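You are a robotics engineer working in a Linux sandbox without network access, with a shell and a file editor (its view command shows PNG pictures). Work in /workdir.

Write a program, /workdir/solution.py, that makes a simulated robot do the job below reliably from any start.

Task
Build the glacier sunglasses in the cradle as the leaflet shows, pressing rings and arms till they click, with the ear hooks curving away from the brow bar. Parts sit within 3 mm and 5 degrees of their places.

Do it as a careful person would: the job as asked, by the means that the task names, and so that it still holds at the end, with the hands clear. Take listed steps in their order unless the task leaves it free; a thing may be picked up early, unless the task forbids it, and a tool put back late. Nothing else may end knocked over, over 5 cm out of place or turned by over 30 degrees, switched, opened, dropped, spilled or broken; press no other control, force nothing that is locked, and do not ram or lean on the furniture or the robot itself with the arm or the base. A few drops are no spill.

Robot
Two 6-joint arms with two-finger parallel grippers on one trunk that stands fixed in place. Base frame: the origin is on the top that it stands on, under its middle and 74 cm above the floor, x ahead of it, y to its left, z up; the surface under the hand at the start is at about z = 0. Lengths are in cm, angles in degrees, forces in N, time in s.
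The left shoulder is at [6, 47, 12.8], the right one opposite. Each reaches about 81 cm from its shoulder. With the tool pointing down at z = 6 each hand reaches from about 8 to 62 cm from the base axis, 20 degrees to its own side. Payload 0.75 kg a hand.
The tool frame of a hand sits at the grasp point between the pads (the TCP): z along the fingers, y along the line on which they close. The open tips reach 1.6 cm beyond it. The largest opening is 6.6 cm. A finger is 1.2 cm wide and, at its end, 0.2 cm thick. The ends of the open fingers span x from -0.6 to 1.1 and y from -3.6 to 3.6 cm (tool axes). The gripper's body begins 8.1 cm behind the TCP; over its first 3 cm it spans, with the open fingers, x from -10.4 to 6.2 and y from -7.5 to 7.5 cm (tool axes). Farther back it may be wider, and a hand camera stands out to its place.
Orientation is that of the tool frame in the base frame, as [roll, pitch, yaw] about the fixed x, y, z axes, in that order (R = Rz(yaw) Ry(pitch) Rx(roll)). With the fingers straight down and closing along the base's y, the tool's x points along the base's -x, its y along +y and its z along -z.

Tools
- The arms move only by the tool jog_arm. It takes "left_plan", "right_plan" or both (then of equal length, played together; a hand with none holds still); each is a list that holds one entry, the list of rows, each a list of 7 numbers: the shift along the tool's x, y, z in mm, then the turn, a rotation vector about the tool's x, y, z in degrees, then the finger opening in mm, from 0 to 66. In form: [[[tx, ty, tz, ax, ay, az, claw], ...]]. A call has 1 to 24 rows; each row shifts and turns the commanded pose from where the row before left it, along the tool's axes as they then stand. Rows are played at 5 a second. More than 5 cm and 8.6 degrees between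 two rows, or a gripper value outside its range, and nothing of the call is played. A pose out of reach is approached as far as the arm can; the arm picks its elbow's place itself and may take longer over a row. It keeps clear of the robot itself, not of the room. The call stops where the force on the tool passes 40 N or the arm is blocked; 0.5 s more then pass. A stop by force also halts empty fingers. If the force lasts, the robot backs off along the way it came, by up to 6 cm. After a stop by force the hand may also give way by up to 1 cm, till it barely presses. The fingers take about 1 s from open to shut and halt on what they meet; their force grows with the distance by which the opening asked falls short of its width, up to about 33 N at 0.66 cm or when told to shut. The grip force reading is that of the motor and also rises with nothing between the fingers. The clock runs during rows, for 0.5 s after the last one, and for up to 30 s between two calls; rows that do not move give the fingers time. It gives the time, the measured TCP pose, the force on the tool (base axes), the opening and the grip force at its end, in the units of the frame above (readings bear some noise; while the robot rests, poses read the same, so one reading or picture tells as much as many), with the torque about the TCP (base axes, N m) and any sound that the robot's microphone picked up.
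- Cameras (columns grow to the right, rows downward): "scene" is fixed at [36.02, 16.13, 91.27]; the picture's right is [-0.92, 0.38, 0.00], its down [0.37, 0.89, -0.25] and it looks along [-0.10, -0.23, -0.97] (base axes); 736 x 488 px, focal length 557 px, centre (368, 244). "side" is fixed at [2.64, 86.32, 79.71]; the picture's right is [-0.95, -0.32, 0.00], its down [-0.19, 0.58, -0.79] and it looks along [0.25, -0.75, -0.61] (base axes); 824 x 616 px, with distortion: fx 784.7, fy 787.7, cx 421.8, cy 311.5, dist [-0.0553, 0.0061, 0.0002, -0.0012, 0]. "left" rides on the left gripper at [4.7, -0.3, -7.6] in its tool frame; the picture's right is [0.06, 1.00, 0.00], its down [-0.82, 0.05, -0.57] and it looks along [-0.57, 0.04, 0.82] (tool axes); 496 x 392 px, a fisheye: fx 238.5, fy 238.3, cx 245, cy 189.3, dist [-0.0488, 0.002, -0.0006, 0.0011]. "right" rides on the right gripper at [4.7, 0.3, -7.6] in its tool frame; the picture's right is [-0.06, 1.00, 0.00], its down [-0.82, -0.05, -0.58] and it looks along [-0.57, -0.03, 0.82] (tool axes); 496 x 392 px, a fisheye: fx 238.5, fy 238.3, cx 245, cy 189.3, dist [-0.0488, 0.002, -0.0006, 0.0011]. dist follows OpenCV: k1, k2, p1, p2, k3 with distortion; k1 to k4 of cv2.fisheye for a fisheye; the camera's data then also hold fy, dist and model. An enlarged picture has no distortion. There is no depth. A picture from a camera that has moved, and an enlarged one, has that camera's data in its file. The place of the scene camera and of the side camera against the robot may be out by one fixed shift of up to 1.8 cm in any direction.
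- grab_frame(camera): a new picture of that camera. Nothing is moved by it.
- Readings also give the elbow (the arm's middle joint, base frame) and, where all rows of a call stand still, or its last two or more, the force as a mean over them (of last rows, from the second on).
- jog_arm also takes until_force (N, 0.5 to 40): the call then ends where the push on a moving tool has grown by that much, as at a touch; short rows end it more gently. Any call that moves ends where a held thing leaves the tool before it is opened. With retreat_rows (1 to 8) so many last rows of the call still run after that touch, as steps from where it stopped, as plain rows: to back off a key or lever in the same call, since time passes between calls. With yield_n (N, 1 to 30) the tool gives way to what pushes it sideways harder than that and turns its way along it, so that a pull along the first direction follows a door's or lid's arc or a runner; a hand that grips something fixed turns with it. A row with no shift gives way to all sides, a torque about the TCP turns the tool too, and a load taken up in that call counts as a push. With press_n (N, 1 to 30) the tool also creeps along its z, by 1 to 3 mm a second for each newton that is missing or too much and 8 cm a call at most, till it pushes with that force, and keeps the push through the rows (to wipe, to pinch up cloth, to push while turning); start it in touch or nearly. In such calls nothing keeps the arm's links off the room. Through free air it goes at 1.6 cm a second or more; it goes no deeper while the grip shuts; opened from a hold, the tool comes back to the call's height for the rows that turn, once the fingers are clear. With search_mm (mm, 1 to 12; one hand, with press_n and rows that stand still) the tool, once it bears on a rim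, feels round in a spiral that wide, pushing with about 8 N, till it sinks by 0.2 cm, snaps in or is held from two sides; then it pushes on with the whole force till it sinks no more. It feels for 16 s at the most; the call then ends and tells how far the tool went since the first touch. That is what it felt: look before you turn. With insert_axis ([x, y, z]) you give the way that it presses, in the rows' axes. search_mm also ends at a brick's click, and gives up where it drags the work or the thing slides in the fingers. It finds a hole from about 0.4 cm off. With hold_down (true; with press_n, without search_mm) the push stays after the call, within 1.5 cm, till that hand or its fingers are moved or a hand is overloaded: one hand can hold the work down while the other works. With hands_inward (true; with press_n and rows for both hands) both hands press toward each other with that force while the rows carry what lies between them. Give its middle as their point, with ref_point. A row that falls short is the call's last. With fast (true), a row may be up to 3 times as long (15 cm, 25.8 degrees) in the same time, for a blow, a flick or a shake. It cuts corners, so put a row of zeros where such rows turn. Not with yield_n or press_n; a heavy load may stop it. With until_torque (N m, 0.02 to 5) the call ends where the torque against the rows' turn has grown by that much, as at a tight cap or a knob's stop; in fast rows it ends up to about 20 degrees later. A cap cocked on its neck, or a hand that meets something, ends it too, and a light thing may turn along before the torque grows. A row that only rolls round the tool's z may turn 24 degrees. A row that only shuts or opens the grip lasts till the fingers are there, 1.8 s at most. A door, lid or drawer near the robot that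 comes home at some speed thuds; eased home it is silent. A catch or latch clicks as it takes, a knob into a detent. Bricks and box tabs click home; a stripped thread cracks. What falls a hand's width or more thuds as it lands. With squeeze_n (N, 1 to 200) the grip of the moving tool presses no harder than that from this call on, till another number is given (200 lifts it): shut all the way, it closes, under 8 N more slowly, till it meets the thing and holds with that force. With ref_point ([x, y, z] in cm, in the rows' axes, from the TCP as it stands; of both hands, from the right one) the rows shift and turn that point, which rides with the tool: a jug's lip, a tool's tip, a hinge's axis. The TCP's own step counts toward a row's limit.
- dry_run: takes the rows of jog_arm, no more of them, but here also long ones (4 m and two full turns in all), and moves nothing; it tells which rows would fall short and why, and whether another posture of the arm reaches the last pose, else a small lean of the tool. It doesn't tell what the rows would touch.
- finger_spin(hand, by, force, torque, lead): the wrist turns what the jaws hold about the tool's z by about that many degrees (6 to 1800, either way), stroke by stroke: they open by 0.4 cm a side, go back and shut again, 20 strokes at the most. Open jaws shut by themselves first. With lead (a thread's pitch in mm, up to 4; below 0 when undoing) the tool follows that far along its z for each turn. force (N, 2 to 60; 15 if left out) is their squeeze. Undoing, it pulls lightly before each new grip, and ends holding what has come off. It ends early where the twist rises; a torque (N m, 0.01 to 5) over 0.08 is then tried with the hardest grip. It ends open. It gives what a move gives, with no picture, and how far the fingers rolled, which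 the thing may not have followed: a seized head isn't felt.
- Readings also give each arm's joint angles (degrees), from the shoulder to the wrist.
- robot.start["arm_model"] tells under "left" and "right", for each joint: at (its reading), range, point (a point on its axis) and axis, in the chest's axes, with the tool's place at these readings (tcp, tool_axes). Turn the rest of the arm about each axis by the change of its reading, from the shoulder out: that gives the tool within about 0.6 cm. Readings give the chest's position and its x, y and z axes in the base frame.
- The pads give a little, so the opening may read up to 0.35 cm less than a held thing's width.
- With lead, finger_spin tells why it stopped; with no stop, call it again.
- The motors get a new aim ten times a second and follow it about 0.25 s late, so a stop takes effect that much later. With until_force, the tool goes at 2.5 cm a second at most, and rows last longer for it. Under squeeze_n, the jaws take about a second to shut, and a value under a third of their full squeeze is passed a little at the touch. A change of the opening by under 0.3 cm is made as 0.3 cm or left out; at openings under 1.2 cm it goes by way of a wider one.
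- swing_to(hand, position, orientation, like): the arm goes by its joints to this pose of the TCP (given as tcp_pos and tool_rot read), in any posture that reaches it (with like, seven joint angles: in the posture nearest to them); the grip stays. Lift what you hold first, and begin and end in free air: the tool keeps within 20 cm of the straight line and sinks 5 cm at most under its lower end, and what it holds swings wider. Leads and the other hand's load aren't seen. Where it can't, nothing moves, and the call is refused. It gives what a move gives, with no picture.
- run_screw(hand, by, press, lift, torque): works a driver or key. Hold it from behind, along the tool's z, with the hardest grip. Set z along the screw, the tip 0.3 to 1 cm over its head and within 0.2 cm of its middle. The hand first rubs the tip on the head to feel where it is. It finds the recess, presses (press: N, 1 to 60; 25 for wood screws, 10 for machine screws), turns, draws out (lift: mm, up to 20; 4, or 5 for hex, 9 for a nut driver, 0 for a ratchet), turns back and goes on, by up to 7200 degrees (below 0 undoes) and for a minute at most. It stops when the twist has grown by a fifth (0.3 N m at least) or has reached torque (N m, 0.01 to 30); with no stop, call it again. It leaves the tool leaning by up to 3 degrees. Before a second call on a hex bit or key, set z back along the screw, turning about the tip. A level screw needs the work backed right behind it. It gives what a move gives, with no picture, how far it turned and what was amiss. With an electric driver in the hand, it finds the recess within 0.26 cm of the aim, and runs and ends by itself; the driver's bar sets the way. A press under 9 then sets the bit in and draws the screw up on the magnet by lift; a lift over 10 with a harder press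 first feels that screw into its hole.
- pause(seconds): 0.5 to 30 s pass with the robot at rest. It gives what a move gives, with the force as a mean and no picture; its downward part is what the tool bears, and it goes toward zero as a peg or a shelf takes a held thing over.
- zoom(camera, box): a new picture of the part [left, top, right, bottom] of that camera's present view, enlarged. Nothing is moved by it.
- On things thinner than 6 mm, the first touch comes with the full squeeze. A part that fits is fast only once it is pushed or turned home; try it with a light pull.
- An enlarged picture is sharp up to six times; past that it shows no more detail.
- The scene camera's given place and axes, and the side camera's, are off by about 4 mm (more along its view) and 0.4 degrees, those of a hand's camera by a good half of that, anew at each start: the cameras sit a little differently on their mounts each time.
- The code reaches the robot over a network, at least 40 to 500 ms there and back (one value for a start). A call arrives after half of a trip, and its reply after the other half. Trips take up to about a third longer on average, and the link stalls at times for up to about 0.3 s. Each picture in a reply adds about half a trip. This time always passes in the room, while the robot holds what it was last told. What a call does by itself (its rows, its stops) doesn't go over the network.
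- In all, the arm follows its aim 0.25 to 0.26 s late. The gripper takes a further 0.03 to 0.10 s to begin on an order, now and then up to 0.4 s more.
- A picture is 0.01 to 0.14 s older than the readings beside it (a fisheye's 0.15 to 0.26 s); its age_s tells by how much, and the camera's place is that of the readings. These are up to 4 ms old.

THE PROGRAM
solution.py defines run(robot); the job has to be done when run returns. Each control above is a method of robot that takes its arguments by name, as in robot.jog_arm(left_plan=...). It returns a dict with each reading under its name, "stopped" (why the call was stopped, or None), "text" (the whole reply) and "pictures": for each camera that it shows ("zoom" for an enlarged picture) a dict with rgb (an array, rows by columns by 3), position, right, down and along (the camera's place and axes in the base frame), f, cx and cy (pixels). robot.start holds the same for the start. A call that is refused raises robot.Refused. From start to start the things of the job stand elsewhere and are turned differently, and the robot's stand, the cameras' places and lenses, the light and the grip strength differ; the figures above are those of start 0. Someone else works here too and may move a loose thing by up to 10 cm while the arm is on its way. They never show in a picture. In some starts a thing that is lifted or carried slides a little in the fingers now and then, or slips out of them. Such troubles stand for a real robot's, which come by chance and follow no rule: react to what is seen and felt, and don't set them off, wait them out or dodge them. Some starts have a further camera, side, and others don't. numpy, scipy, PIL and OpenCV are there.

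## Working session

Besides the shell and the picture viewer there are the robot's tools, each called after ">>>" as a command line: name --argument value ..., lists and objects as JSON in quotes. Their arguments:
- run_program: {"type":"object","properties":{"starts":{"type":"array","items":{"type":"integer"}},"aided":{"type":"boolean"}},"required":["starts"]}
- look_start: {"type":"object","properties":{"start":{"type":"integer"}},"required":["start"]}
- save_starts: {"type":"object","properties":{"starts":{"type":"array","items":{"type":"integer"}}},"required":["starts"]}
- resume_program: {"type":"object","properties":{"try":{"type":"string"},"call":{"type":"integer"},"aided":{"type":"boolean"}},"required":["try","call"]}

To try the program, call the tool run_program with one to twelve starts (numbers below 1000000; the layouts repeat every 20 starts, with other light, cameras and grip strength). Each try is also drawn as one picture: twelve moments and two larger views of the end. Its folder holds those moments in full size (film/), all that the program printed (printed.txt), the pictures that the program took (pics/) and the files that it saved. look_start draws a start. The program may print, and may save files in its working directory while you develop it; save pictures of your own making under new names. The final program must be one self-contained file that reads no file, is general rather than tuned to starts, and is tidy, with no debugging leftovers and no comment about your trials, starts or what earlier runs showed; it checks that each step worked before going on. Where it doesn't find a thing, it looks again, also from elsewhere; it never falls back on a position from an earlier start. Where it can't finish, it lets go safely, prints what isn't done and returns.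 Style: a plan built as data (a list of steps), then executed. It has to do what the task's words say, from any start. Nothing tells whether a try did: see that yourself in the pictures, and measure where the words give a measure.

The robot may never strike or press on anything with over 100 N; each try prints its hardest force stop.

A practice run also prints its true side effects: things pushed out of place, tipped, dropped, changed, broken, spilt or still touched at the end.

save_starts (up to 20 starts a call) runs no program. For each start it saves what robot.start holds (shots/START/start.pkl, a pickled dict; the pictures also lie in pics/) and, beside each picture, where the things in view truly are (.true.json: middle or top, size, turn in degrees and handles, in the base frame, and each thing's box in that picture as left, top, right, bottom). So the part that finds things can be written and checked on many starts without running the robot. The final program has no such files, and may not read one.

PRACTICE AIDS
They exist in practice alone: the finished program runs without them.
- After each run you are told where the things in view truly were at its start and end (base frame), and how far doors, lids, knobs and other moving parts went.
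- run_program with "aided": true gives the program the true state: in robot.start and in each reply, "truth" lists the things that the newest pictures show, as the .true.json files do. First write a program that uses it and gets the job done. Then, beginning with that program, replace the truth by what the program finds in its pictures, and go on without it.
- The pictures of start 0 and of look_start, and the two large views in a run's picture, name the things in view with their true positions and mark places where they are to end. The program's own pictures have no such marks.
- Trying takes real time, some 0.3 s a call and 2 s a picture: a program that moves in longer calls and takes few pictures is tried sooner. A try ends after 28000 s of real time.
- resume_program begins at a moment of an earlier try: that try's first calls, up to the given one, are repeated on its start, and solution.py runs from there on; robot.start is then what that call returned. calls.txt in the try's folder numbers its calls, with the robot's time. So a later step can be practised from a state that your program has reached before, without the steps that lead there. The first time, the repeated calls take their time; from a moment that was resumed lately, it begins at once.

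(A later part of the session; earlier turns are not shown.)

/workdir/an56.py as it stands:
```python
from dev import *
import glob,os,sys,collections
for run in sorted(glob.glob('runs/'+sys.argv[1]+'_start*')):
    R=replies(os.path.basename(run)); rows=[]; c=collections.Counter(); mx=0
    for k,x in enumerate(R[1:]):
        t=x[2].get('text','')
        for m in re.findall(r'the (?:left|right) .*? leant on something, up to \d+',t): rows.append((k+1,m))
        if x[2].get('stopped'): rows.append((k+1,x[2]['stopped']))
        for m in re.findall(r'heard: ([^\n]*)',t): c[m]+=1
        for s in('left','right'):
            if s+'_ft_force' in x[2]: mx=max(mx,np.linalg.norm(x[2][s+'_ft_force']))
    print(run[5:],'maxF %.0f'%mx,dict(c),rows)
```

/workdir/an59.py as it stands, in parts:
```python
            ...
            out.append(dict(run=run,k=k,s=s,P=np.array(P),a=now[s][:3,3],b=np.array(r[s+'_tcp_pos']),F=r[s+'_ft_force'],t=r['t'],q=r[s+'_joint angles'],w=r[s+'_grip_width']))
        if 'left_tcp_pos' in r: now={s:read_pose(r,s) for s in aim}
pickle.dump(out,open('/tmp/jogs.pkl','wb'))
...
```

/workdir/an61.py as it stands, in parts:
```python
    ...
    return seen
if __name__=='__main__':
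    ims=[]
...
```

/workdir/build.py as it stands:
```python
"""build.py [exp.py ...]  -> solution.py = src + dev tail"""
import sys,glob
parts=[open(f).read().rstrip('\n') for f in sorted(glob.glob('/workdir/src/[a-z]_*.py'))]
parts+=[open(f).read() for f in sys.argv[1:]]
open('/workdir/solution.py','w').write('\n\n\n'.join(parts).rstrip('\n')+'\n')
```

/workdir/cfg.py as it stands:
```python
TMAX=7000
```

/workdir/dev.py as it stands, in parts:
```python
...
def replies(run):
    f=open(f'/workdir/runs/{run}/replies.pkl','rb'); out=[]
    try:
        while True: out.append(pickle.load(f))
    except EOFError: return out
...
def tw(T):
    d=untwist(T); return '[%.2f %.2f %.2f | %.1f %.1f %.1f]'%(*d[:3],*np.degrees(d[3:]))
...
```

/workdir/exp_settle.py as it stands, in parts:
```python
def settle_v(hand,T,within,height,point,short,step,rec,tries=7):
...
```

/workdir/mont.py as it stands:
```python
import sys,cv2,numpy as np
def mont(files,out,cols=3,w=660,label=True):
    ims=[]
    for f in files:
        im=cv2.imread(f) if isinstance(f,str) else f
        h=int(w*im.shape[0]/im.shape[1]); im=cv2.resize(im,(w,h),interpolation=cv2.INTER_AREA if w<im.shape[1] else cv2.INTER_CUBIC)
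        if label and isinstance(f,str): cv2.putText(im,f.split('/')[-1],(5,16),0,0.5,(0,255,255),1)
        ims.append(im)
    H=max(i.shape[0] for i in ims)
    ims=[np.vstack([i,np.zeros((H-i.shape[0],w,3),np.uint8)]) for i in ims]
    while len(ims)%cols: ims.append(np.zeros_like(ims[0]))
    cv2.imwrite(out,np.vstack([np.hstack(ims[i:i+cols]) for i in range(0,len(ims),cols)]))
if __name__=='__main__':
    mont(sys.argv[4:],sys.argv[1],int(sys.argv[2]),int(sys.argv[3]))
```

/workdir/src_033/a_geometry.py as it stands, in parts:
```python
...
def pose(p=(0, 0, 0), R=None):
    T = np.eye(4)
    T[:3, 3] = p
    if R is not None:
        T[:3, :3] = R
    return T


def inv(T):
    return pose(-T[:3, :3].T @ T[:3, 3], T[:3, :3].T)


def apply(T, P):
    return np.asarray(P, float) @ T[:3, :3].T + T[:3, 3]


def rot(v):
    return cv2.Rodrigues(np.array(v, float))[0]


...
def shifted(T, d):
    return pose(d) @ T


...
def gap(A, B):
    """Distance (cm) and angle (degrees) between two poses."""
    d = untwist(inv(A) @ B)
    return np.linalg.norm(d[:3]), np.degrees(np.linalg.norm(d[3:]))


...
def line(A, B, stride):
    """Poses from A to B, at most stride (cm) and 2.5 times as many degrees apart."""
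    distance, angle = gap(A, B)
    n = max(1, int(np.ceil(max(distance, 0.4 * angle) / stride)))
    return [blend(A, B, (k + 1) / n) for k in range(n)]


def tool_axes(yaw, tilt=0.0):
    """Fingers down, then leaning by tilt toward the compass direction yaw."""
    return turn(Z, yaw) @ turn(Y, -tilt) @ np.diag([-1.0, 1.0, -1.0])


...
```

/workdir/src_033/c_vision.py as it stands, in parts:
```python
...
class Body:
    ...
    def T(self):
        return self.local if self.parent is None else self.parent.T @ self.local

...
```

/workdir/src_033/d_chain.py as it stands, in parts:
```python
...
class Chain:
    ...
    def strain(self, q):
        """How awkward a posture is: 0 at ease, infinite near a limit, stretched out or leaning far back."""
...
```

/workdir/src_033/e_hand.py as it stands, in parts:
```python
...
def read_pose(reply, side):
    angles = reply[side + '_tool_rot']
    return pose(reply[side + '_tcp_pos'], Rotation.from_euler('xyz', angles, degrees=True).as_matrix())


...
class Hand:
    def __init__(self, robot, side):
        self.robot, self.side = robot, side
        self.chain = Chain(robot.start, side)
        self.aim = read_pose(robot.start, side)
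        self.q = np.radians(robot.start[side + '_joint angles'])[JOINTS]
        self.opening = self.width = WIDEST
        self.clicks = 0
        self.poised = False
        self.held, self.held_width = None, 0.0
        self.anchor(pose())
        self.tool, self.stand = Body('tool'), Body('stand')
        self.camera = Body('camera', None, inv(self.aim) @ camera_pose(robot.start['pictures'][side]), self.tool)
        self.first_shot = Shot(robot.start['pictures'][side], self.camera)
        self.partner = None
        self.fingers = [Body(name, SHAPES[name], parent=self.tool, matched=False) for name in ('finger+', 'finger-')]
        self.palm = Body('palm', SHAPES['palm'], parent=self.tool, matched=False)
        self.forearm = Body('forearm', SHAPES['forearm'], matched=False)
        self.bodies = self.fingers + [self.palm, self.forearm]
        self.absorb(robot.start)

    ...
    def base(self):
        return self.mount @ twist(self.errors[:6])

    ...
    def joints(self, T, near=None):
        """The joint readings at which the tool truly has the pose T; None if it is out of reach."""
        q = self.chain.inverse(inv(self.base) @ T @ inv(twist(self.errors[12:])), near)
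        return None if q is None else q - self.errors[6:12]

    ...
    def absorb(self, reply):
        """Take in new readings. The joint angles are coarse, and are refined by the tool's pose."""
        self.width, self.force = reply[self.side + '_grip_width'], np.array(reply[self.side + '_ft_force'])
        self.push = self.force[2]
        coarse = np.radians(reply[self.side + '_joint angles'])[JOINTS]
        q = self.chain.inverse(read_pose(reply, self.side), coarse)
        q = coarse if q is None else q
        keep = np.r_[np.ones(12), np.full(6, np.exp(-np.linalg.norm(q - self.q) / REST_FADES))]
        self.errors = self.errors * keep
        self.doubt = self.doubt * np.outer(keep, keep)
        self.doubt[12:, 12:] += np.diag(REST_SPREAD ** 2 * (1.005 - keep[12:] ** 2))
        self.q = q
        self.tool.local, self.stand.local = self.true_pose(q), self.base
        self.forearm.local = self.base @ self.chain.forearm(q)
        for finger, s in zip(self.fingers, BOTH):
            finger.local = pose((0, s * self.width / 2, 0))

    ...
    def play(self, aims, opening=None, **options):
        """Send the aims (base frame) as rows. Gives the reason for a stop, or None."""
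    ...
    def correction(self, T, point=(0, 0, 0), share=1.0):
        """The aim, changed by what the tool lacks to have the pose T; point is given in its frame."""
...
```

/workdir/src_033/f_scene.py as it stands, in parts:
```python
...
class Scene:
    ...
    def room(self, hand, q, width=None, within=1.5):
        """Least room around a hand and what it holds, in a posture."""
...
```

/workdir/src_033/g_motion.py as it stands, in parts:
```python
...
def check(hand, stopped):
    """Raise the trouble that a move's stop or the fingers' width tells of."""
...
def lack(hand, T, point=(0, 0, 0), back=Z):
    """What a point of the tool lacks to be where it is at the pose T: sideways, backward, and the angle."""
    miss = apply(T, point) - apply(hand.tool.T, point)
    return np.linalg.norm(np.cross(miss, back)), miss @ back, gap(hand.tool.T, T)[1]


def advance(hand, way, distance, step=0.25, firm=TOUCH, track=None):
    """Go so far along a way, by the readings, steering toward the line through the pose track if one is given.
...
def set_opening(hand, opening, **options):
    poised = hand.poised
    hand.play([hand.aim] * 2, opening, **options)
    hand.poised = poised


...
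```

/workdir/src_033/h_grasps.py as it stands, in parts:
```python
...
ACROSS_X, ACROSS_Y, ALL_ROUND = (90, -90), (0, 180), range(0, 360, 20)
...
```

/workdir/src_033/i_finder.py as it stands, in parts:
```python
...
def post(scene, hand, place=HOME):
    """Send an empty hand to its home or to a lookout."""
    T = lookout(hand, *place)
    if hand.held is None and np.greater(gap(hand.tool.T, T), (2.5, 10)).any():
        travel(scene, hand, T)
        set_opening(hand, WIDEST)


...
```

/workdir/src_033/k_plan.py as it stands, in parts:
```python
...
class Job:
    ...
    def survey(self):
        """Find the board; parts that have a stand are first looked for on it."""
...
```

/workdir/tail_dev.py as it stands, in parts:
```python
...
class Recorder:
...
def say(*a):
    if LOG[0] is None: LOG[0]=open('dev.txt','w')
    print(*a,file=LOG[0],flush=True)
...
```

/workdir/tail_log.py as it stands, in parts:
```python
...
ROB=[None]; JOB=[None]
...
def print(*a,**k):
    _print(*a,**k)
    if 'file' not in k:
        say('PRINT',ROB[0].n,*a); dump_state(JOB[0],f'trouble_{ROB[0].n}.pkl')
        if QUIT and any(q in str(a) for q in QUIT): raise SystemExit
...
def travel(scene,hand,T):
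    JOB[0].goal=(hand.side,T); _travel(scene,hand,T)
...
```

```bash
cd /workdir && python an56.py 033 | tail -30; for s in 308 331 436; do echo == $s; grep -B26 -A3 "do not come round" runs/033_start$s/dev.txt | cut -c1-170; done
```

```text
033_start200 maxF 28 {'snap': 4} []
033_start221 maxF 25 {'snap': 4} []
033_start242 maxF 33 {'snap': 4} [(338, 'stopped in row 1 (right hand): the held thing left the tool; the commanded pose is now the measured one')]
033_start263 maxF 24 {'snap': 4} []
033_start287 maxF 28 {'snap': 4} []
033_start308 maxF 28 {'snap': 4} []
033_start331 maxF 27 {'snap': 4} []
033_start353 maxF 28 {'snap': 4} []
033_start378 maxF 24 {'snap': 4} []
033_start399 maxF 24 {'snap': 4} []
033_start414 maxF 28 {'snap': 4} []
033_start436 maxF 23 {'snap': 4} []
== 308
 =ease [1.20 7.06 3.10 | 0.1 -0.5 -1.4] F1 w0.35 c3
 =press@770 True F1 w0.35 c3 peak 15
let_go@770 left F1 w0.35 c3
 =advance@775 1.0 1.00 True F-4 w1.75 c3
 =advance@778 1.0 1.50 True F-7 w6.60 c3
  look@783 t=1133 1.3s l[0.00 0.03 -0.02 | 0.0 0.1 -0.0] r[0.00 0.00 0.02 | 0.1 -0.0 0.0] bo230/240 cr342/374 ri105/155 ri57/77 ar149/163 fr108/141 ar36/51
 =behold@783 arm [0.79 7.06 0.43 | -0.2 -0.1 0.0] 
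    refit arm [-0.00 0.00 0.00 | 0.0 0.0 0.0] 147 0.91 0.9s 
 =gauge@783 arm [0.79 7.06 0.43 | -0.2 -0.1 0.0] 
DONE left arm [0.79 7.06 0.43 | -0.2 -0.1 0.0] 
#### right arm @783 t=1133
 =first_leg@783 arm 0.2 right w0.4/15 goal
grip@786 arm [9.79 -3.06 0.62 | -0.4 -0.6 0.1]
  look@792 t=1153 0.4s r[0.24 0.23 -0.09 | 0.0 0.2 0.2] bo79/83 cr143/150 ar42/64 ho10/10 sh32/34 sh26/26 fr24/27
 =behold@792 arm [9.81 -3.09 0.61 | -0.3 -0.7 -1.0] 
 =advance@795 -1.0 0.40 True F4 w3.55 c3
 =advance@800 -1.0 0.55 True F5 w1.77 c3
  look@803 t=1169 0.4s r[-0.01 -0.01 -0.01 | 0.2 -0.1 0.1] bo71/83 cr141/141 ar76/88 ho11/11 sh34/37 sh15/18
 =behold@803 arm [9.83 -3.09 0.63 | -0.4 -0.9 -0.3] 
 =advance@806 -1.0 0.45 True F2 w1.77 c3
 =advance@807 -1.0 -0.09 True F3 w1.77 c3
 =advance@811 -1.0 0.09 True F0 w1.77 c3
 =advance@818 -1.0 0.31 True F4 w1.77 c3
 =advance@819 -1.0 -0.09 True F2 w1.77 c3
 =advance@826 -1.0 0.24 True F3 w1.77 c3
 =advance@827 -1.0 -0.10 True F2 w1.77 c3
PRINT 827 right arm: the fingers do not come round the arm
search@829 arm missed 0
examine@829 arm [ 9.74 -3.05  6.38]
  look@833 t=1222 0.3s r[0.07 -0.01 -0.03 | 0.1 0.2 0.2] bo58/60 cr57/61 ri15/22 ri10/13 ar16/19 ar10/13 fr18/19
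== 331
 =advance@843 -1.0 0.56 True F4 w4.61 c1
 =advance@847 -1.0 0.21 True F4 w4.61 c1
 =press@854 True F3 w4.36 c2 peak 20
 =advance@859 1.0 2.00 True F-6 w4.39 c2
  look@862 t=1262 0.7s r[0.04 0.01 -0.01 | -0.0 -0.1 0.0] bo65/67 cr225/254 ri49/60 ri106/168 ar28/28 fr126/157 sh10/14
 =behold@862 ring [0.01 -3.64 0.42 | 0.5 -0.6 0.8] 
DONE right ring [0.01 -3.64 0.42 | 0.5 -0.6 0.8] 
#### left arm @862 t=1262
 =first_leg@862 arm 0.3 left w0.4/15 goal
 =first_leg@862 arm 0.7 left w0.4/28 goal
 =first_leg@862 arm 0.3 left w0.4/15 goal
grip@864 arm [9.71 2.99 0.60 | -1.2 0.0 1.5]
  look@869 t=1277 0.4s l[0.05 -0.00 -0.03 | -0.0 0.1 0.1] bo83/84 cr144/151 ar63/70 ar32/33 sh12/17 sh15/16
 =behold@869 arm [9.69 3.01 0.64 | -1.0 0.3 1.2] 
 =advance@875 -1.0 0.82 True F5 w1.76 c2
 =advance@876 -1.0 -0.23 True F3 w1.76 c2
 =advance@879 -1.0 0.12 True F2 w1.76 c2
  look@882 t=1298 0.4s l[0.04 -0.01 0.00 | 0.0 -0.0 0.0] bo75/82 cr145/145 ar84/91 ar25/25 sh12/18 sh18/18
 =behold@882 arm [9.73 2.98 0.67 | -1.3 -0.3 -0.3] 
 =advance@888 -1.0 0.55 True F5 w1.76 c2
 =advance@889 -1.0 0.01 True F1 w1.76 c2
 =advance@894 -1.0 0.29 True F4 w1.76 c2
 =advance@895 -1.0 -0.09 True F2 w1.76 c2
 =advance@904 -1.0 0.10 True F1 w1.76 c2
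 =advance@907 -1.0 0.06 True F2 w1.76 c2
 =advance@912 -1.0 0.26 True F4 w1.76 c2
PRINT 912 left arm: the fingers do not come round the arm
search@914 arm missed 0
examine@914 arm [9.7  3.1  6.42]
  look@918 t=1358 0.3s l[0.06 0.15 -0.05 | -0.2 0.1 -0.0] bo49/49 cr59/63 ri10/14 ri11/17 ar12/13 ar12/13 fr20/23
== 436
 =press@819 True F0 w0.32 c3 peak 17
let_go@819 left F0 w0.32 c3
 =advance@825 1.0 1.00 True F-3 w1.71 c3
 =advance@828 1.0 1.50 True F-7 w6.61 c3
  look@833 t=1408 1.3s l[0.00 -0.04 -0.05 | 0.0 -0.2 0.0] r[0.00 0.01 0.02 | 0.0 -0.0 0.0] bo298/305 cr334/359 ri73/119 ri54/83 ar94/102 fr115/132 ar34/48
 =behold@833 arm [0.80 7.06 0.42 | -0.1 -0.1 -0.0] 
    refit arm [-0.00 0.00 0.00 | 0.0 0.0 -0.0] 93 0.91 1.0s 
 =gauge@833 arm [0.80 7.07 0.42 | -0.1 -0.1 -0.1] 
DONE left arm [0.80 7.07 0.42 | -0.1 -0.1 -0.1] 
#### right arm @833 t=1408
 =first_leg@833 arm 0.3 left w0.4/15 goal
grip@835 arm [9.71 -3.02 0.61 | -1.3 -0.0 -0.8]
  look@842 t=1429 0.5s l[0.02 0.01 0.03 | 0.1 -0.3 0.1] bo64/69 cr147/147 ri6/10 ar61/64 sh27/28 sh11/12
 =behold@842 arm [9.72 -3.00 0.62 | -1.2 -0.1 -1.7] 
 =advance@850 -1.0 1.02 True F2 w3.51 c3
 =advance@855 -1.0 0.50 True F2 w3.51 c3
 =advance@860 -1.0 0.74 True F3 w1.80 c3
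  look@863 t=1466 0.3s l[0.05 -0.00 0.03 | 0.1 -0.1 -0.0] bo71/77 cr135/135 ar83/88 sh29/30 sh22/23
 =behold@863 arm [9.73 -3.01 0.64 | -1.3 -0.4 -3.1] 
 =advance@867 -1.0 0.51 True F3 w1.80 c3
 =advance@868 -1.0 -0.01 True F2 w1.80 c3
 =advance@874 -1.0 0.30 True F1 w1.80 c3
 =advance@875 -1.0 0.00 True F2 w1.80 c3
 =advance@880 -1.0 0.52 True F3 w1.80 c3
 =advance@881 -1.0 -0.31 True F1 w1.80 c3
 =advance@888 -1.0 0.39 True F3 w1.80 c3
PRINT 888 right arm: the fingers do not come round the arm
search@890 arm missed 0
examine@890 arm [ 9.69 -2.88  6.39]
  look@897 t=1538 0.3s r[0.20 0.04 -0.10 | 0.1 0.2 -0.0] bo54/54 cr60/61 ri9/13 ri19/21 ar12/12 fr22/23 sh12/12
```

```bash
cd /workdir && cat > an63.py <<'EOF'
from dev import *
import sys
def show(run,side,a,b):
    R=replies(run); T0=read_pose(R[b][2],side); aim=np.zeros(3)
    now=None
    for k in range(1,b+1):
        name,kw,r=R[k]
        if k>=a and name=='jog_arm' and side+'_plan' in kw:
            rows=np.array(kw[side+'_plan'][0]); T=now; P=np.zeros(3); W=np.zeros(3)
            for row in rows: P=P+T[:3,:3]@row[:3]/10; W=W+T[:3,:3]@row[3:6]; T=T@pose(R=rot(np.radians(row[3:6])))
            aim+=P; N=read_pose(r,side)
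            print(k,'n%2d'%len(rows),'aim(tool ax)',(T0[:3,:3].T@aim).round(2),'rot',W.round(1),'at',tw(inv(T0)@N),'q',np.delete(r[side+'_joint angles'],2),'F%.0f'%r[side+'_ft_force'][2])
        if 'left_tcp_pos' in r: now=read_pose(r,side)
if __name__=='__main__':
    show('033_start308','right',803,827); print(); show('033_start331','left',882,912); print(); show('033_start436','left',863,888)
EOF
python an63.py
```

```text
804 n13 aim(tool ax) [-0.18 -0.11  0.72] rot [-0.2 -0.2  0.6] at [-0.14 0.08 -0.55 | 0.1 -0.1 0.2] q [ 54.5  41.9  58.9 -14.1  71.8  57.4] F4
805 n 4 aim(tool ax) [-0.18 -0.1   0.97] rot [0. 0. 0.] at [-0.19 0.05 -0.35 | 0.1 -0.1 0.2] q [ 54.4  42.1  58.9 -14.1  71.6  57.4] F4
806 n 4 aim(tool ax) [-0.18 -0.09  1.22] rot [0. 0. 0.] at [-0.13 0.06 0.01 | 0.2 -0.1 0.2] q [ 54.4  42.4  59.2 -14.1  71.2  57.4] F2
807 n16 aim(tool ax) [-0.25 -0.13  0.67] rot [ 0.3 -0.1  0.1] at [-0.13 -0.04 -0.01 | 0.2 0.2 0.2] q [ 54.3  42.3  59.2 -13.9  71.4  57.3] F3
808 n16 aim(tool ax) [-0.32 -0.07  0.16] rot [ 0.2 -0.3  0.1] at [0.02 0.04 -0.18 | 0.1 0.0 -0.0] q [ 54.5  42.1  59.3 -14.   71.4  57.4] F1
809 n 2 aim(tool ax) [-0.32 -0.07  0.26] rot [0. 0. 0.] at [-0.02 0.04 -0.17 | 0.1 0.0 -0.0] q [ 54.5  42.1  59.3 -14.   71.3  57.4] F1
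810 n 2 aim(tool ax) [-0.32 -0.07  0.36] rot [0. 0. 0.] at [-0.05 0.08 -0.20 | -0.1 -0.1 0.1] q [ 54.5  42.1  59.4 -14.1  71.2  57.4] F1
811 n 2 aim(tool ax) [-0.32 -0.07  0.46] rot [0. 0. 0.] at [-0.12 0.04 -0.10 | -0.0 -0.1 0.2] q [ 54.4  42.1  59.5 -14.1  71.   57.4] F0
812 n15 aim(tool ax) [-0.36 -0.07  0.02] rot [ 0.1 -0.1  0. ] at [-0.06 -0.00 -0.41 | 0.1 0.0 0.1] q [ 54.5  41.8  59.4 -14.1  71.5  57.4] F1
813 n 4 aim(tool ax) [-0.36 -0.07  0.27] rot [0. 0. 0.] at [-0.15 -0.00 -0.37 | -0.0 -0.1 0.2] q [ 54.4  41.8  59.4 -14.1  71.3  57.4] F2
814 n 4 aim(tool ax) [-0.36 -0.07  0.52] rot [0. 0. 0.] at [-0.21 0.03 -0.36 | -0.2 -0.3 0.3] q [ 54.4  41.8  59.5 -14.1  71.   57.4] F1
815 n 4 aim(tool ax) [-0.36 -0.07  0.77] rot [0. 0. 0.] at [-0.32 0.07 -0.35 | -0.4 -0.4 0.3] q [ 54.3  41.8  59.5 -14.1  70.8  57.4] F3
816 n 4 aim(tool ax) [-0.36 -0.07  1.02] rot [0. 0. 0.] at [-0.35 0.08 -0.19 | -0.5 -0.5 0.3] q [ 54.2  41.9  59.5 -14.1  70.5  57.4] F3
817 n 2 aim(tool ax) [-0.36 -0.07  1.12] rot [0. 0. 0.] at [-0.36 0.08 -0.15 | -0.5 -0.5 0.3] q [ 54.2  42.   59.5 -14.1  70.5  57.4] F3
818 n 2 aim(tool ax) [-0.37 -0.07  1.22] rot [0. 0. 0.] at [-0.40 0.11 -0.07 | -0.6 -0.6 0.3] q [ 54.2  42.1  59.5 -14.1  70.2  57.4] F4
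819 n16 aim(tool ax) [-0.18 -0.14  0.75] rot [-0.4  0.3 -0. ] at [0.01 0.00 -0.00 | 0.1 -0.2 0.1] q [ 54.5  42.   59.8 -14.3  70.8  57.6] F2
820 n16 aim(tool ax) [-0.37 -0.1   0.22] rot [ 0.3 -0.  -0. ] at [-0.07 -0.11 -0.34 | 0.4 0.2 -0.0] q [ 54.4  42.   59.2 -14.   71.9  57.2] F1
821 n 4 aim(tool ax) [-0.36 -0.1   0.46] rot [0. 0. 0.] at [-0.24 -0.02 -0.31 | -0.1 -0.1 0.1] q [ 54.3  42.   59.2 -14.   71.3  57.2] F3
822 n 3 aim(tool ax) [-0.36 -0.1   0.67] rot [0. 0. 0.] at [-0.28 0.01 -0.27 | -0.3 -0.2 0.1] q [ 54.2  42.   59.3 -14.   71.1  57.2] F2
823 n 3 aim(tool ax) [-0.37 -0.1   0.84] rot [0. 0. 0.] at [-0.35 0.01 -0.23 | -0.3 -0.3 0.2] q [ 54.2  42.   59.3 -14.   70.9  57.2] F2
824 n 2 aim(tool ax) [-0.37 -0.1   0.97] rot [0. 0. 0.] at [-0.36 0.03 -0.20 | -0.3 -0.3 0.2] q [ 54.2  42.   59.3 -14.   70.8  57.2] F3
825 n 2 aim(tool ax) [-0.37 -0.1   1.08] rot [0. 0. 0.] at [-0.37 0.06 -0.18 | -0.4 -0.3 0.2] q [ 54.2  42.   59.3 -14.   70.7  57.2] F3
826 n 2 aim(tool ax) [-0.37 -0.1   1.18] rot [0. 0. 0.] at [-0.41 0.01 -0.04 | -0.4 -0.3 0.2] q [ 54.1  42.2  59.4 -14.   70.6  57.2] F3
827 n16 aim(tool ax) [-0.17 -0.08  0.68] rot [-0.2  0.  -0.1] at [0.00 0.00 0.00 | 0.0 0.0 0.0] q [ 54.4  42.1  59.6 -14.   71.   57.3] F2

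883 n13 aim(tool ax) [-0.23 -0.04  0.8 ] rot [-0.7 -0.9 -1.4] at [0.13 0.11 -0.59 | -0.2 0.1 -0.3] q [52.7 41.4 59.1 -8.6 70.3 60.4] F2
884 n 4 aim(tool ax) [-0.24 -0.03  1.05] rot [-0. -0.  0.] at [0.08 0.02 -0.55 | 0.2 -0.1 -0.2] q [52.7 41.4 59.2 -8.6 69.9 60.4] F2
885 n 4 aim(tool ax) [-0.25 -0.02  1.3 ] rot [-0. -0.  0.] at [-0.05 0.03 -0.47 | 0.3 -0.2 -0.4] q [52.6 41.4 59.3 -8.6 69.6 60.4] F4
886 n 4 aim(tool ax) [-0.27 -0.01  1.55] rot [-0. -0.  0.] at [-0.06 0.02 -0.40 | 0.3 -0.2 -0.3] q [52.6 41.4 59.4 -8.7 69.4 60.4] F3
887 n 4 aim(tool ax) [-0.28 -0.    1.8 ] rot [-0. -0.  0.] at [-0.05 0.00 -0.30 | 0.4 -0.3 -0.3] q [52.6 41.5 59.4 -8.7 69.1 60.4] F4
888 n 4 aim(tool ax) [-0.29  0.01  2.05] rot [-0. -0.  0.] at [-0.16 0.02 -0.07 | 0.5 -0.3 -0.4] q [52.4 41.7 59.5 -8.7 68.7 60.4] F5
889 n16 aim(tool ax) [0.07 0.13 1.65] rot [ 0.9  0.6 -0.2] at [0.29 0.46 -0.05 | -1.0 0.5 0.2] q [52.6 41.7 59.6 -8.8 70.4 60.1] F1
890 n16 aim(tool ax) [-0.01 -0.17  1.21] rot [-0.5 -0.3  0. ] at [0.35 0.15 -0.32 | -0.7 0.2 0.2] q [52.9 41.7 59.2 -8.8 70.5 60.3] F1
891 n 4 aim(tool ax) [-0.01 -0.15  1.46] rot [-0. -0.  0.] at [0.29 0.05 -0.31 | -0.4 0.0 0.2] q [52.9 41.7 59.1 -8.9 70.2 60.3] F2
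892 n 4 aim(tool ax) [-0.02 -0.14  1.71] rot [-0. -0.  0.] at [0.24 -0.04 -0.28 | -0.2 -0.1 0.2] q [52.9 41.7 59.2 -8.9 69.9 60.3] F4
893 n 4 aim(tool ax) [-0.04 -0.13  1.96] rot [-0. -0.  0.] at [0.23 -0.07 -0.11 | -0.2 -0.2 0.2] q [52.9 41.9 59.2 -8.9 69.6 60.3] F4
894 n 2 aim(tool ax) [-0.05 -0.13  2.06] rot [-0.  0.  0.] at [0.20 -0.09 -0.02 | -0.1 -0.2 0.2] q [52.9 42.  59.2 -8.9 69.4 60.3] F4
895 n16 aim(tool ax) [-0.04  0.07  1.6 ] rot [0.2 0.4 0.2] at [0.27 0.28 0.06 | -0.8 0.2 0.2] q [52.7 41.9 59.4 -8.9 70.  60.2] F2
896 n16 aim(tool ax) [-0.09 -0.06  1.07] rot [-0.4 -0.   0.1] at [0.25 0.26 -0.13 | -0.8 0.4 -0.3] q [52.7 41.9 59.2 -8.8 70.5 60.6] F0
897 n 2 aim(tool ax) [-0.1  -0.06  1.17] rot [-0.  0.  0.] at [0.25 0.26 -0.13 | -0.8 0.4 -0.3] q [52.7 41.9 59.2 -8.7 70.4 60.6] F0
898 n 2 aim(tool ax) [-0.11 -0.06  1.27] rot [-0.  0.  0.] at [0.25 0.26 -0.13 | -0.8 0.4 -0.3] q [52.7 41.9 59.2 -8.7 70.4 60.6] F0
899 n 2 aim(tool ax) [-0.12 -0.05  1.37] rot [-0.  0.  0.] at [0.22 0.23 -0.12 | -0.7 0.3 -0.3] q [52.7 41.9 59.2 -8.7 70.3 60.6] F1
900 n 2 aim(tool ax) [-0.13 -0.05  1.47] rot [-0.  0.  0.] at [0.13 0.20 -0.11 | -0.6 0.2 -0.3] q [52.6 41.9 59.2 -8.7 70.2 60.5] F2
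901 n 2 aim(tool ax) [-0.14 -0.05  1.57] rot [-0.  0.  0.] at [0.12 0.19 -0.10 | -0.5 0.2 -0.3] q [52.6 41.9 59.2 -8.7 70.1 60.5] F3
902 n 2 aim(tool ax) [-0.15 -0.05  1.67] rot [-0.  0.  0.] at [0.10 0.16 -0.08 | -0.4 0.1 -0.4] q [52.6 41.9 59.2 -8.7 70.  60.5] F2
903 n 2 aim(tool ax) [-0.16 -0.05  1.77] rot [-0.  0.  0.] at [0.08 0.12 -0.09 | -0.2 0.1 -0.4] q [52.6 41.9 59.2 -8.7 69.7 60.5] F3
904 n 2 aim(tool ax) [-0.17 -0.05  1.87] rot [-0.  0.  0.] at [0.08 0.13 -0.07 | -0.2 0.1 -0.4] q [52.6 41.9 59.2 -8.7 69.7 60.5] F1
905 n15 aim(tool ax) [-0.1  -0.05  1.44] rot [ 0.1  0.  -0.2] at [0.15 0.29 -0.10 | -0.7 0.3 -0.4] q [52.6 41.9 59.1 -8.7 70.3 60.5] F1
906 n 2 aim(tool ax) [-0.11 -0.05  1.54] rot [-0.  0.  0.] at [0.13 0.20 -0.08 | -0.5 0.2 -0.4] q [52.6 41.9 59.1 -8.7 70.1 60.5] F2
907 n 2 aim(tool ax) [-0.12 -0.05  1.64] rot [-0.  0.  0.] at [0.13 0.20 -0.07 | -0.5 0.2 -0.4] q [52.6 41.9 59.1 -8.7 70.1 60.5] F2
908 n15 aim(tool ax) [-0.07 -0.08  1.21] rot [-0.  -0.  -0.2] at [0.10 0.21 -0.30 | -0.6 0.4 -0.0] q [52.6 41.9 58.7 -8.6 70.7 60.1] F2
909 n 4 aim(tool ax) [-0.08 -0.07  1.46] rot [-0. -0.  0.] at [0.07 0.13 -0.28 | -0.4 0.2 -0.0] q [52.6 41.9 58.8 -8.6 70.4 60.1] F3
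910 n 4 aim(tool ax) [-0.09 -0.06  1.7 ] rot [-0. -0.  0.] at [0.04 0.06 -0.25 | -0.1 0.1 -0.0] q [52.6 41.9 58.8 -8.6 70.1 60.1] F4
911 n 3 aim(tool ax) [-0.1  -0.05  1.91] rot [-0.  0.  0.] at [0.02 0.01 -0.20 | 0.0 0.0 0.0] q [52.6 42.  58.8 -8.6 69.9 60.1] F4
912 n 3 aim(tool ax) [-0.11 -0.05  2.07] rot [-0.  0.  0.] at [0.00 0.00 0.00 | 0.0 0.0 0.0] q [52.6 42.1 58.9 -8.6 69.6 60.1] F4

864 n13 aim(tool ax) [-0.02  0.04  0.72] rot [-0.2 -0.3 -1.2] at [0.24 0.05 -0.49 | -0.2 0.4 -0.4] q [ 55.6  43.3  56.1 -13.4  70.3  59.6] F3
865 n 4 aim(tool ax) [-0.01  0.04  0.97] rot [ 0. -0. -0.] at [0.17 0.09 -0.23 | -0.1 0.4 -0.5] q [ 55.4  43.4  56.4 -13.4  69.7  59.6] F2
866 n 4 aim(tool ax) [-0.    0.04  1.22] rot [ 0. -0. -0.] at [0.18 0.10 -0.13 | -0.0 0.3 -0.5] q [ 55.4  43.4  56.5 -13.4  69.5  59.6] F4
867 n 2 aim(tool ax) [0.01 0.04 1.37] rot [0. 0. 0.] at [0.30 0.15 0.25 | -0.3 0.5 -0.4] q [ 55.4  43.8  56.6 -13.4  69.4  59.6] F3
868 n16 aim(tool ax) [-0.13  0.03  0.69] rot [ 0.2  0.  -0.2] at [0.32 0.25 0.03 | -0.7 0.7 0.1] q [ 55.4  43.8  56.2 -13.3  70.3  59. ] F2
869 n16 aim(tool ax) [-0.27 -0.08  0.23] rot [-0.3 -0.2  0.1] at [0.23 0.16 -0.28 | -0.6 0.6 0.1] q [ 55.4  43.6  56.  -13.3  70.5  59. ] F1
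870 n 4 aim(tool ax) [-0.26 -0.07  0.48] rot [ 0. -0. -0.] at [0.11 0.20 -0.25 | -0.4 0.5 -0.1] q [ 55.3  43.6  56.  -13.3  70.3  59. ] F2
871 n 4 aim(tool ax) [-0.25 -0.07  0.73] rot [ 0. -0. -0.] at [0.06 0.11 -0.21 | -0.1 0.4 -0.0] q [ 55.3  43.6  56.1 -13.3  69.9  59. ] F3
872 n 3 aim(tool ax) [-0.24 -0.07  0.97] rot [ 0. -0. -0.] at [0.04 0.07 -0.16 | -0.0 0.3 -0.1] q [ 55.3  43.6  56.1 -13.3  69.7  59. ] F3
873 n 3 aim(tool ax) [-0.23 -0.07  1.15] rot [ 0. -0. -0.] at [0.02 0.07 -0.04 | 0.1 0.2 -0.2] q [ 55.2  43.6  56.3 -13.3  69.3  59.1] F4
874 n 2 aim(tool ax) [-0.23 -0.07  1.25] rot [0. 0. 0.] at [0.08 0.09 0.11 | -0.0 0.3 -0.1] q [ 55.2  43.7  56.3 -13.3  69.3  59.1] F1
875 n16 aim(tool ax) [-0.19 -0.05  0.76] rot [0.2 0.1 0.1] at [0.28 0.11 0.02 | -0.3 0.5 -0.0] q [ 55.4  43.7  56.3 -13.3  69.8  59.1] F2
876 n15 aim(tool ax) [-0.25 -0.04  0.31] rot [ 0.  -0.   0.1] at [0.14 0.19 -0.49 | -0.8 0.7 -0.2] q [ 55.4  43.6  55.4 -13.3  71.1  59.1] F2
877 n 4 aim(tool ax) [-0.24 -0.04  0.56] rot [ 0. -0. -0.] at [0.13 0.18 -0.39 | -0.7 0.7 -0.2] q [ 55.4  43.7  55.4 -13.3  71.   59.1] F-0
878 n 4 aim(tool ax) [-0.23 -0.04  0.81] rot [ 0. -0. -0.] at [0.04 0.04 -0.37 | -0.4 0.5 -0.2] q [ 55.4  43.7  55.4 -13.3  70.6  59.1] F4
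879 n 4 aim(tool ax) [-0.21 -0.04  1.06] rot [ 0. -0. -0.] at [0.03 0.06 -0.15 | -0.3 0.5 -0.2] q [ 55.3  43.9  55.5 -13.3  70.3  59.1] F3
880 n 3 aim(tool ax) [-0.2  -0.03  1.24] rot [0. 0. 0.] at [0.03 0.06 0.06 | -0.3 0.5 -0.2] q [ 55.3  44.1  55.5 -13.3  70.   59.1] F3
881 n16 aim(tool ax) [-0.08  0.04  0.76] rot [ 0.1 -0.  -0. ] at [0.47 0.23 0.33 | -0.8 0.9 -0.0] q [ 55.4  44.   56.4 -13.3  70.   59.3] F1
882 n16 aim(tool ax) [-0.35 -0.05  0.05] rot [-0.4 -0.4 -0. ] at [0.20 0.19 -0.36 | -0.8 0.7 -0.0] q [ 55.5  43.7  55.5 -13.4  71.   59.1] F0
883 n 4 aim(tool ax) [-0.34 -0.05  0.3 ] rot [ 0. -0. -0.] at [0.15 0.11 -0.36 | -0.6 0.6 -0.0] q [ 55.5  43.7  55.6 -13.4  70.8  59.1] F1
884 n 4 aim(tool ax) [-0.33 -0.04  0.55] rot [ 0. -0. -0.] at [0.06 0.09 -0.33 | -0.4 0.4 -0.1] q [ 55.4  43.7  55.6 -13.4  70.5  59.1] F1
885 n 4 aim(tool ax) [-0.31 -0.04  0.8 ] rot [ 0. -0. -0.] at [-0.06 -0.01 -0.26 | -0.0 0.1 -0.1] q [ 55.4  43.7  55.7 -13.5  69.9  59.1] F3
886 n 4 aim(tool ax) [-0.3  -0.04  1.05] rot [ 0. -0. -0.] at [0.04 0.05 -0.05 | -0.1 0.1 -0.0] q [ 55.4  43.7  56.  -13.5  69.6  59.1] F3
887 n 2 aim(tool ax) [-0.3  -0.04  1.15] rot [0. 0. 0.] at [0.01 0.01 -0.03 | 0.0 0.1 -0.0] q [ 55.3  43.7  56.1 -13.6  69.4  59.1] F3
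888 n 2 aim(tool ax) [-0.3  -0.04  1.25] rot [0. 0. 0.] at [0.00 0.00 0.00 | 0.0 0.0 0.0] q [ 55.3  43.8  56.1 -13.6  69.4  59.1] F3
```

```bash
cd /workdir && for r in 025 033; do echo $r; cat runs/${r}_start*/printed.txt | grep -v "are built" | sed 's/^[a-z ]*: //' | sort | uniq -c; done
python - <<'EOF'
s=open('/workdir/exp_settle.py').read()
s='''def settle_v(hand,T,within,point,back,run_up,short,follow,rec):
    hold=short
    for attempt in range(7):
        aside, ahead, angle = lack(hand, T, point, back)
        if hand.poised and aside < within and abs(ahead) < .3 and angle < 1.0: return True
        share = 1.0 if attempt < 2 else max(0.45, 1.5 / attempt) if aside < 0.15 else 0.9
        aim = hand.correction(T, point, share)
        near, top = (shifted(aim, d * hand.base[:3, :3].T @ back) for d in (hold, run_up))
        way_out, way_in = line(hand.aim, top, 0.45), line(top, near, 0.13)
        for aims in [way_out + way_in] if len(way_out + way_in) <= 24 else [way_out, way_in]:
            check(hand, hand.play(aims))
        def m():
            d=apply(hand.tool.T,point)-apply(T,point); return np.array([np.linalg.norm(np.cross(d,back)),0,d@back])
        a=m(); n=hand.robot.n; A=hand.aim
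        advance(hand,-back,-lack(hand,T,point,back)[1])
        if follow: hold=min(follow,gap(A,hand.aim)[0])
        rec.append((a,m(),hand.robot.n-n,gap(hand.tool.T,T)[1]))
        hand.poised = True
    return lack(hand, T, point, back)[0] < within
def run(robot):
    robot=ROB[0]=Recorder(robot); job=Job(robot); sc=job.scene
    rs=np.random.default_rng(int(re.findall(r'start(\\d+)',os.getcwd())[-1]))
    job.survey(); out=[]
    V=[(1.8,.45,0),(3.0,.45,0),(1.8,.45,.45),(1.8,.45,1.5)]
    while robot.t<3000:
        hand=sc.hands[rs.integers(2)]; s=rs.choice([1,-1]); kind=rs.choice(['low','high','arm'])
        at={'low':(0,s*3.6,8),'high':(.8,s*7,17),'arm':(9.5,s*3,6.5)}[kind]
        c=[(hand.chain.strain(hand.joints(pose(at,tool_axes(y,l))))+(l/45)**2,y,l) for y in (ALL_ROUND if kind=='low' else ACROSS_Y) for l in ((0,12,24) if kind=='low' else (0,15,28,40) if kind=='high' else (15,28))]
        cost,y,l=min(c)
        if cost>1.5: continue
        T=pose(at,tool_axes(y,l)); point=np.array([0,0,{'low':1.4,'high':2.5,'arm':0}[kind]]); back=-T[:3,2] if kind=='arm' else Z
        if sc.room(hand,hand.joints(T),3.6)<(.5 if kind=='arm' else 1.0): continue
        try:
            post(sc,hand.partner); set_opening(hand,3.6)
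            for k in rs.permutation(len(V)):
                travel(sc,hand,shifted(T,(-4,0,4) if kind=='arm' else (-3,rs.uniform(-3,3),5))); travel(sc,hand,shifted(T,(3.2 if kind=='arm' else 2.15)*back)); t=robot.t
                r0=[];r1=[]
                settle_v(hand,shifted(T,1.15*back),.2,point,back,*V[k],r0)
                ok=settle_v(hand,T,.04,point,back,*V[k],r1); t=robot.t-t
                def m():
                    d=apply(hand.tool.T,point)-apply(T,point); return np.array([np.linalg.norm(np.cross(d,back)),0,d@back])
                advance(hand,-back,.35); a=m()
                advance(hand,-back,.3); b=m()
                out.append(dict(k=k,kind=kind,side=hand.side,s=s,l=l,ok=ok,t=t,r0=r0,r1=r1,a=a,b=b)); pickle.dump(out,open('exp.pkl','wb'))
        except Trouble as e: say(e)
    for hand in sc.hands: post(sc,hand)
'''
open('/workdir/exp_settle2.py','w').write(s)
EOF
python build.py tail_dev.py tail_log.py cfg.py exp_settle2.py && python -c "import solution"
```

```text
025
      1 the fingers do not come round the hook
      2 the hook is not in its place
      3 the lens does not go straight down
      3 the lens is not in its place
      2 the lens slipped out of the left hand
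      2 the ring does not go straight down
      3 the shield is not in its place
033
      3 the fingers do not come round the arm
      1 the frame slipped out of the right hand
      2 the hook is not in its place
      1 the lens does not go straight down
      4 the lens is not in its place
      2 the ring does not go straight down
      1 the shield is not in its place
```

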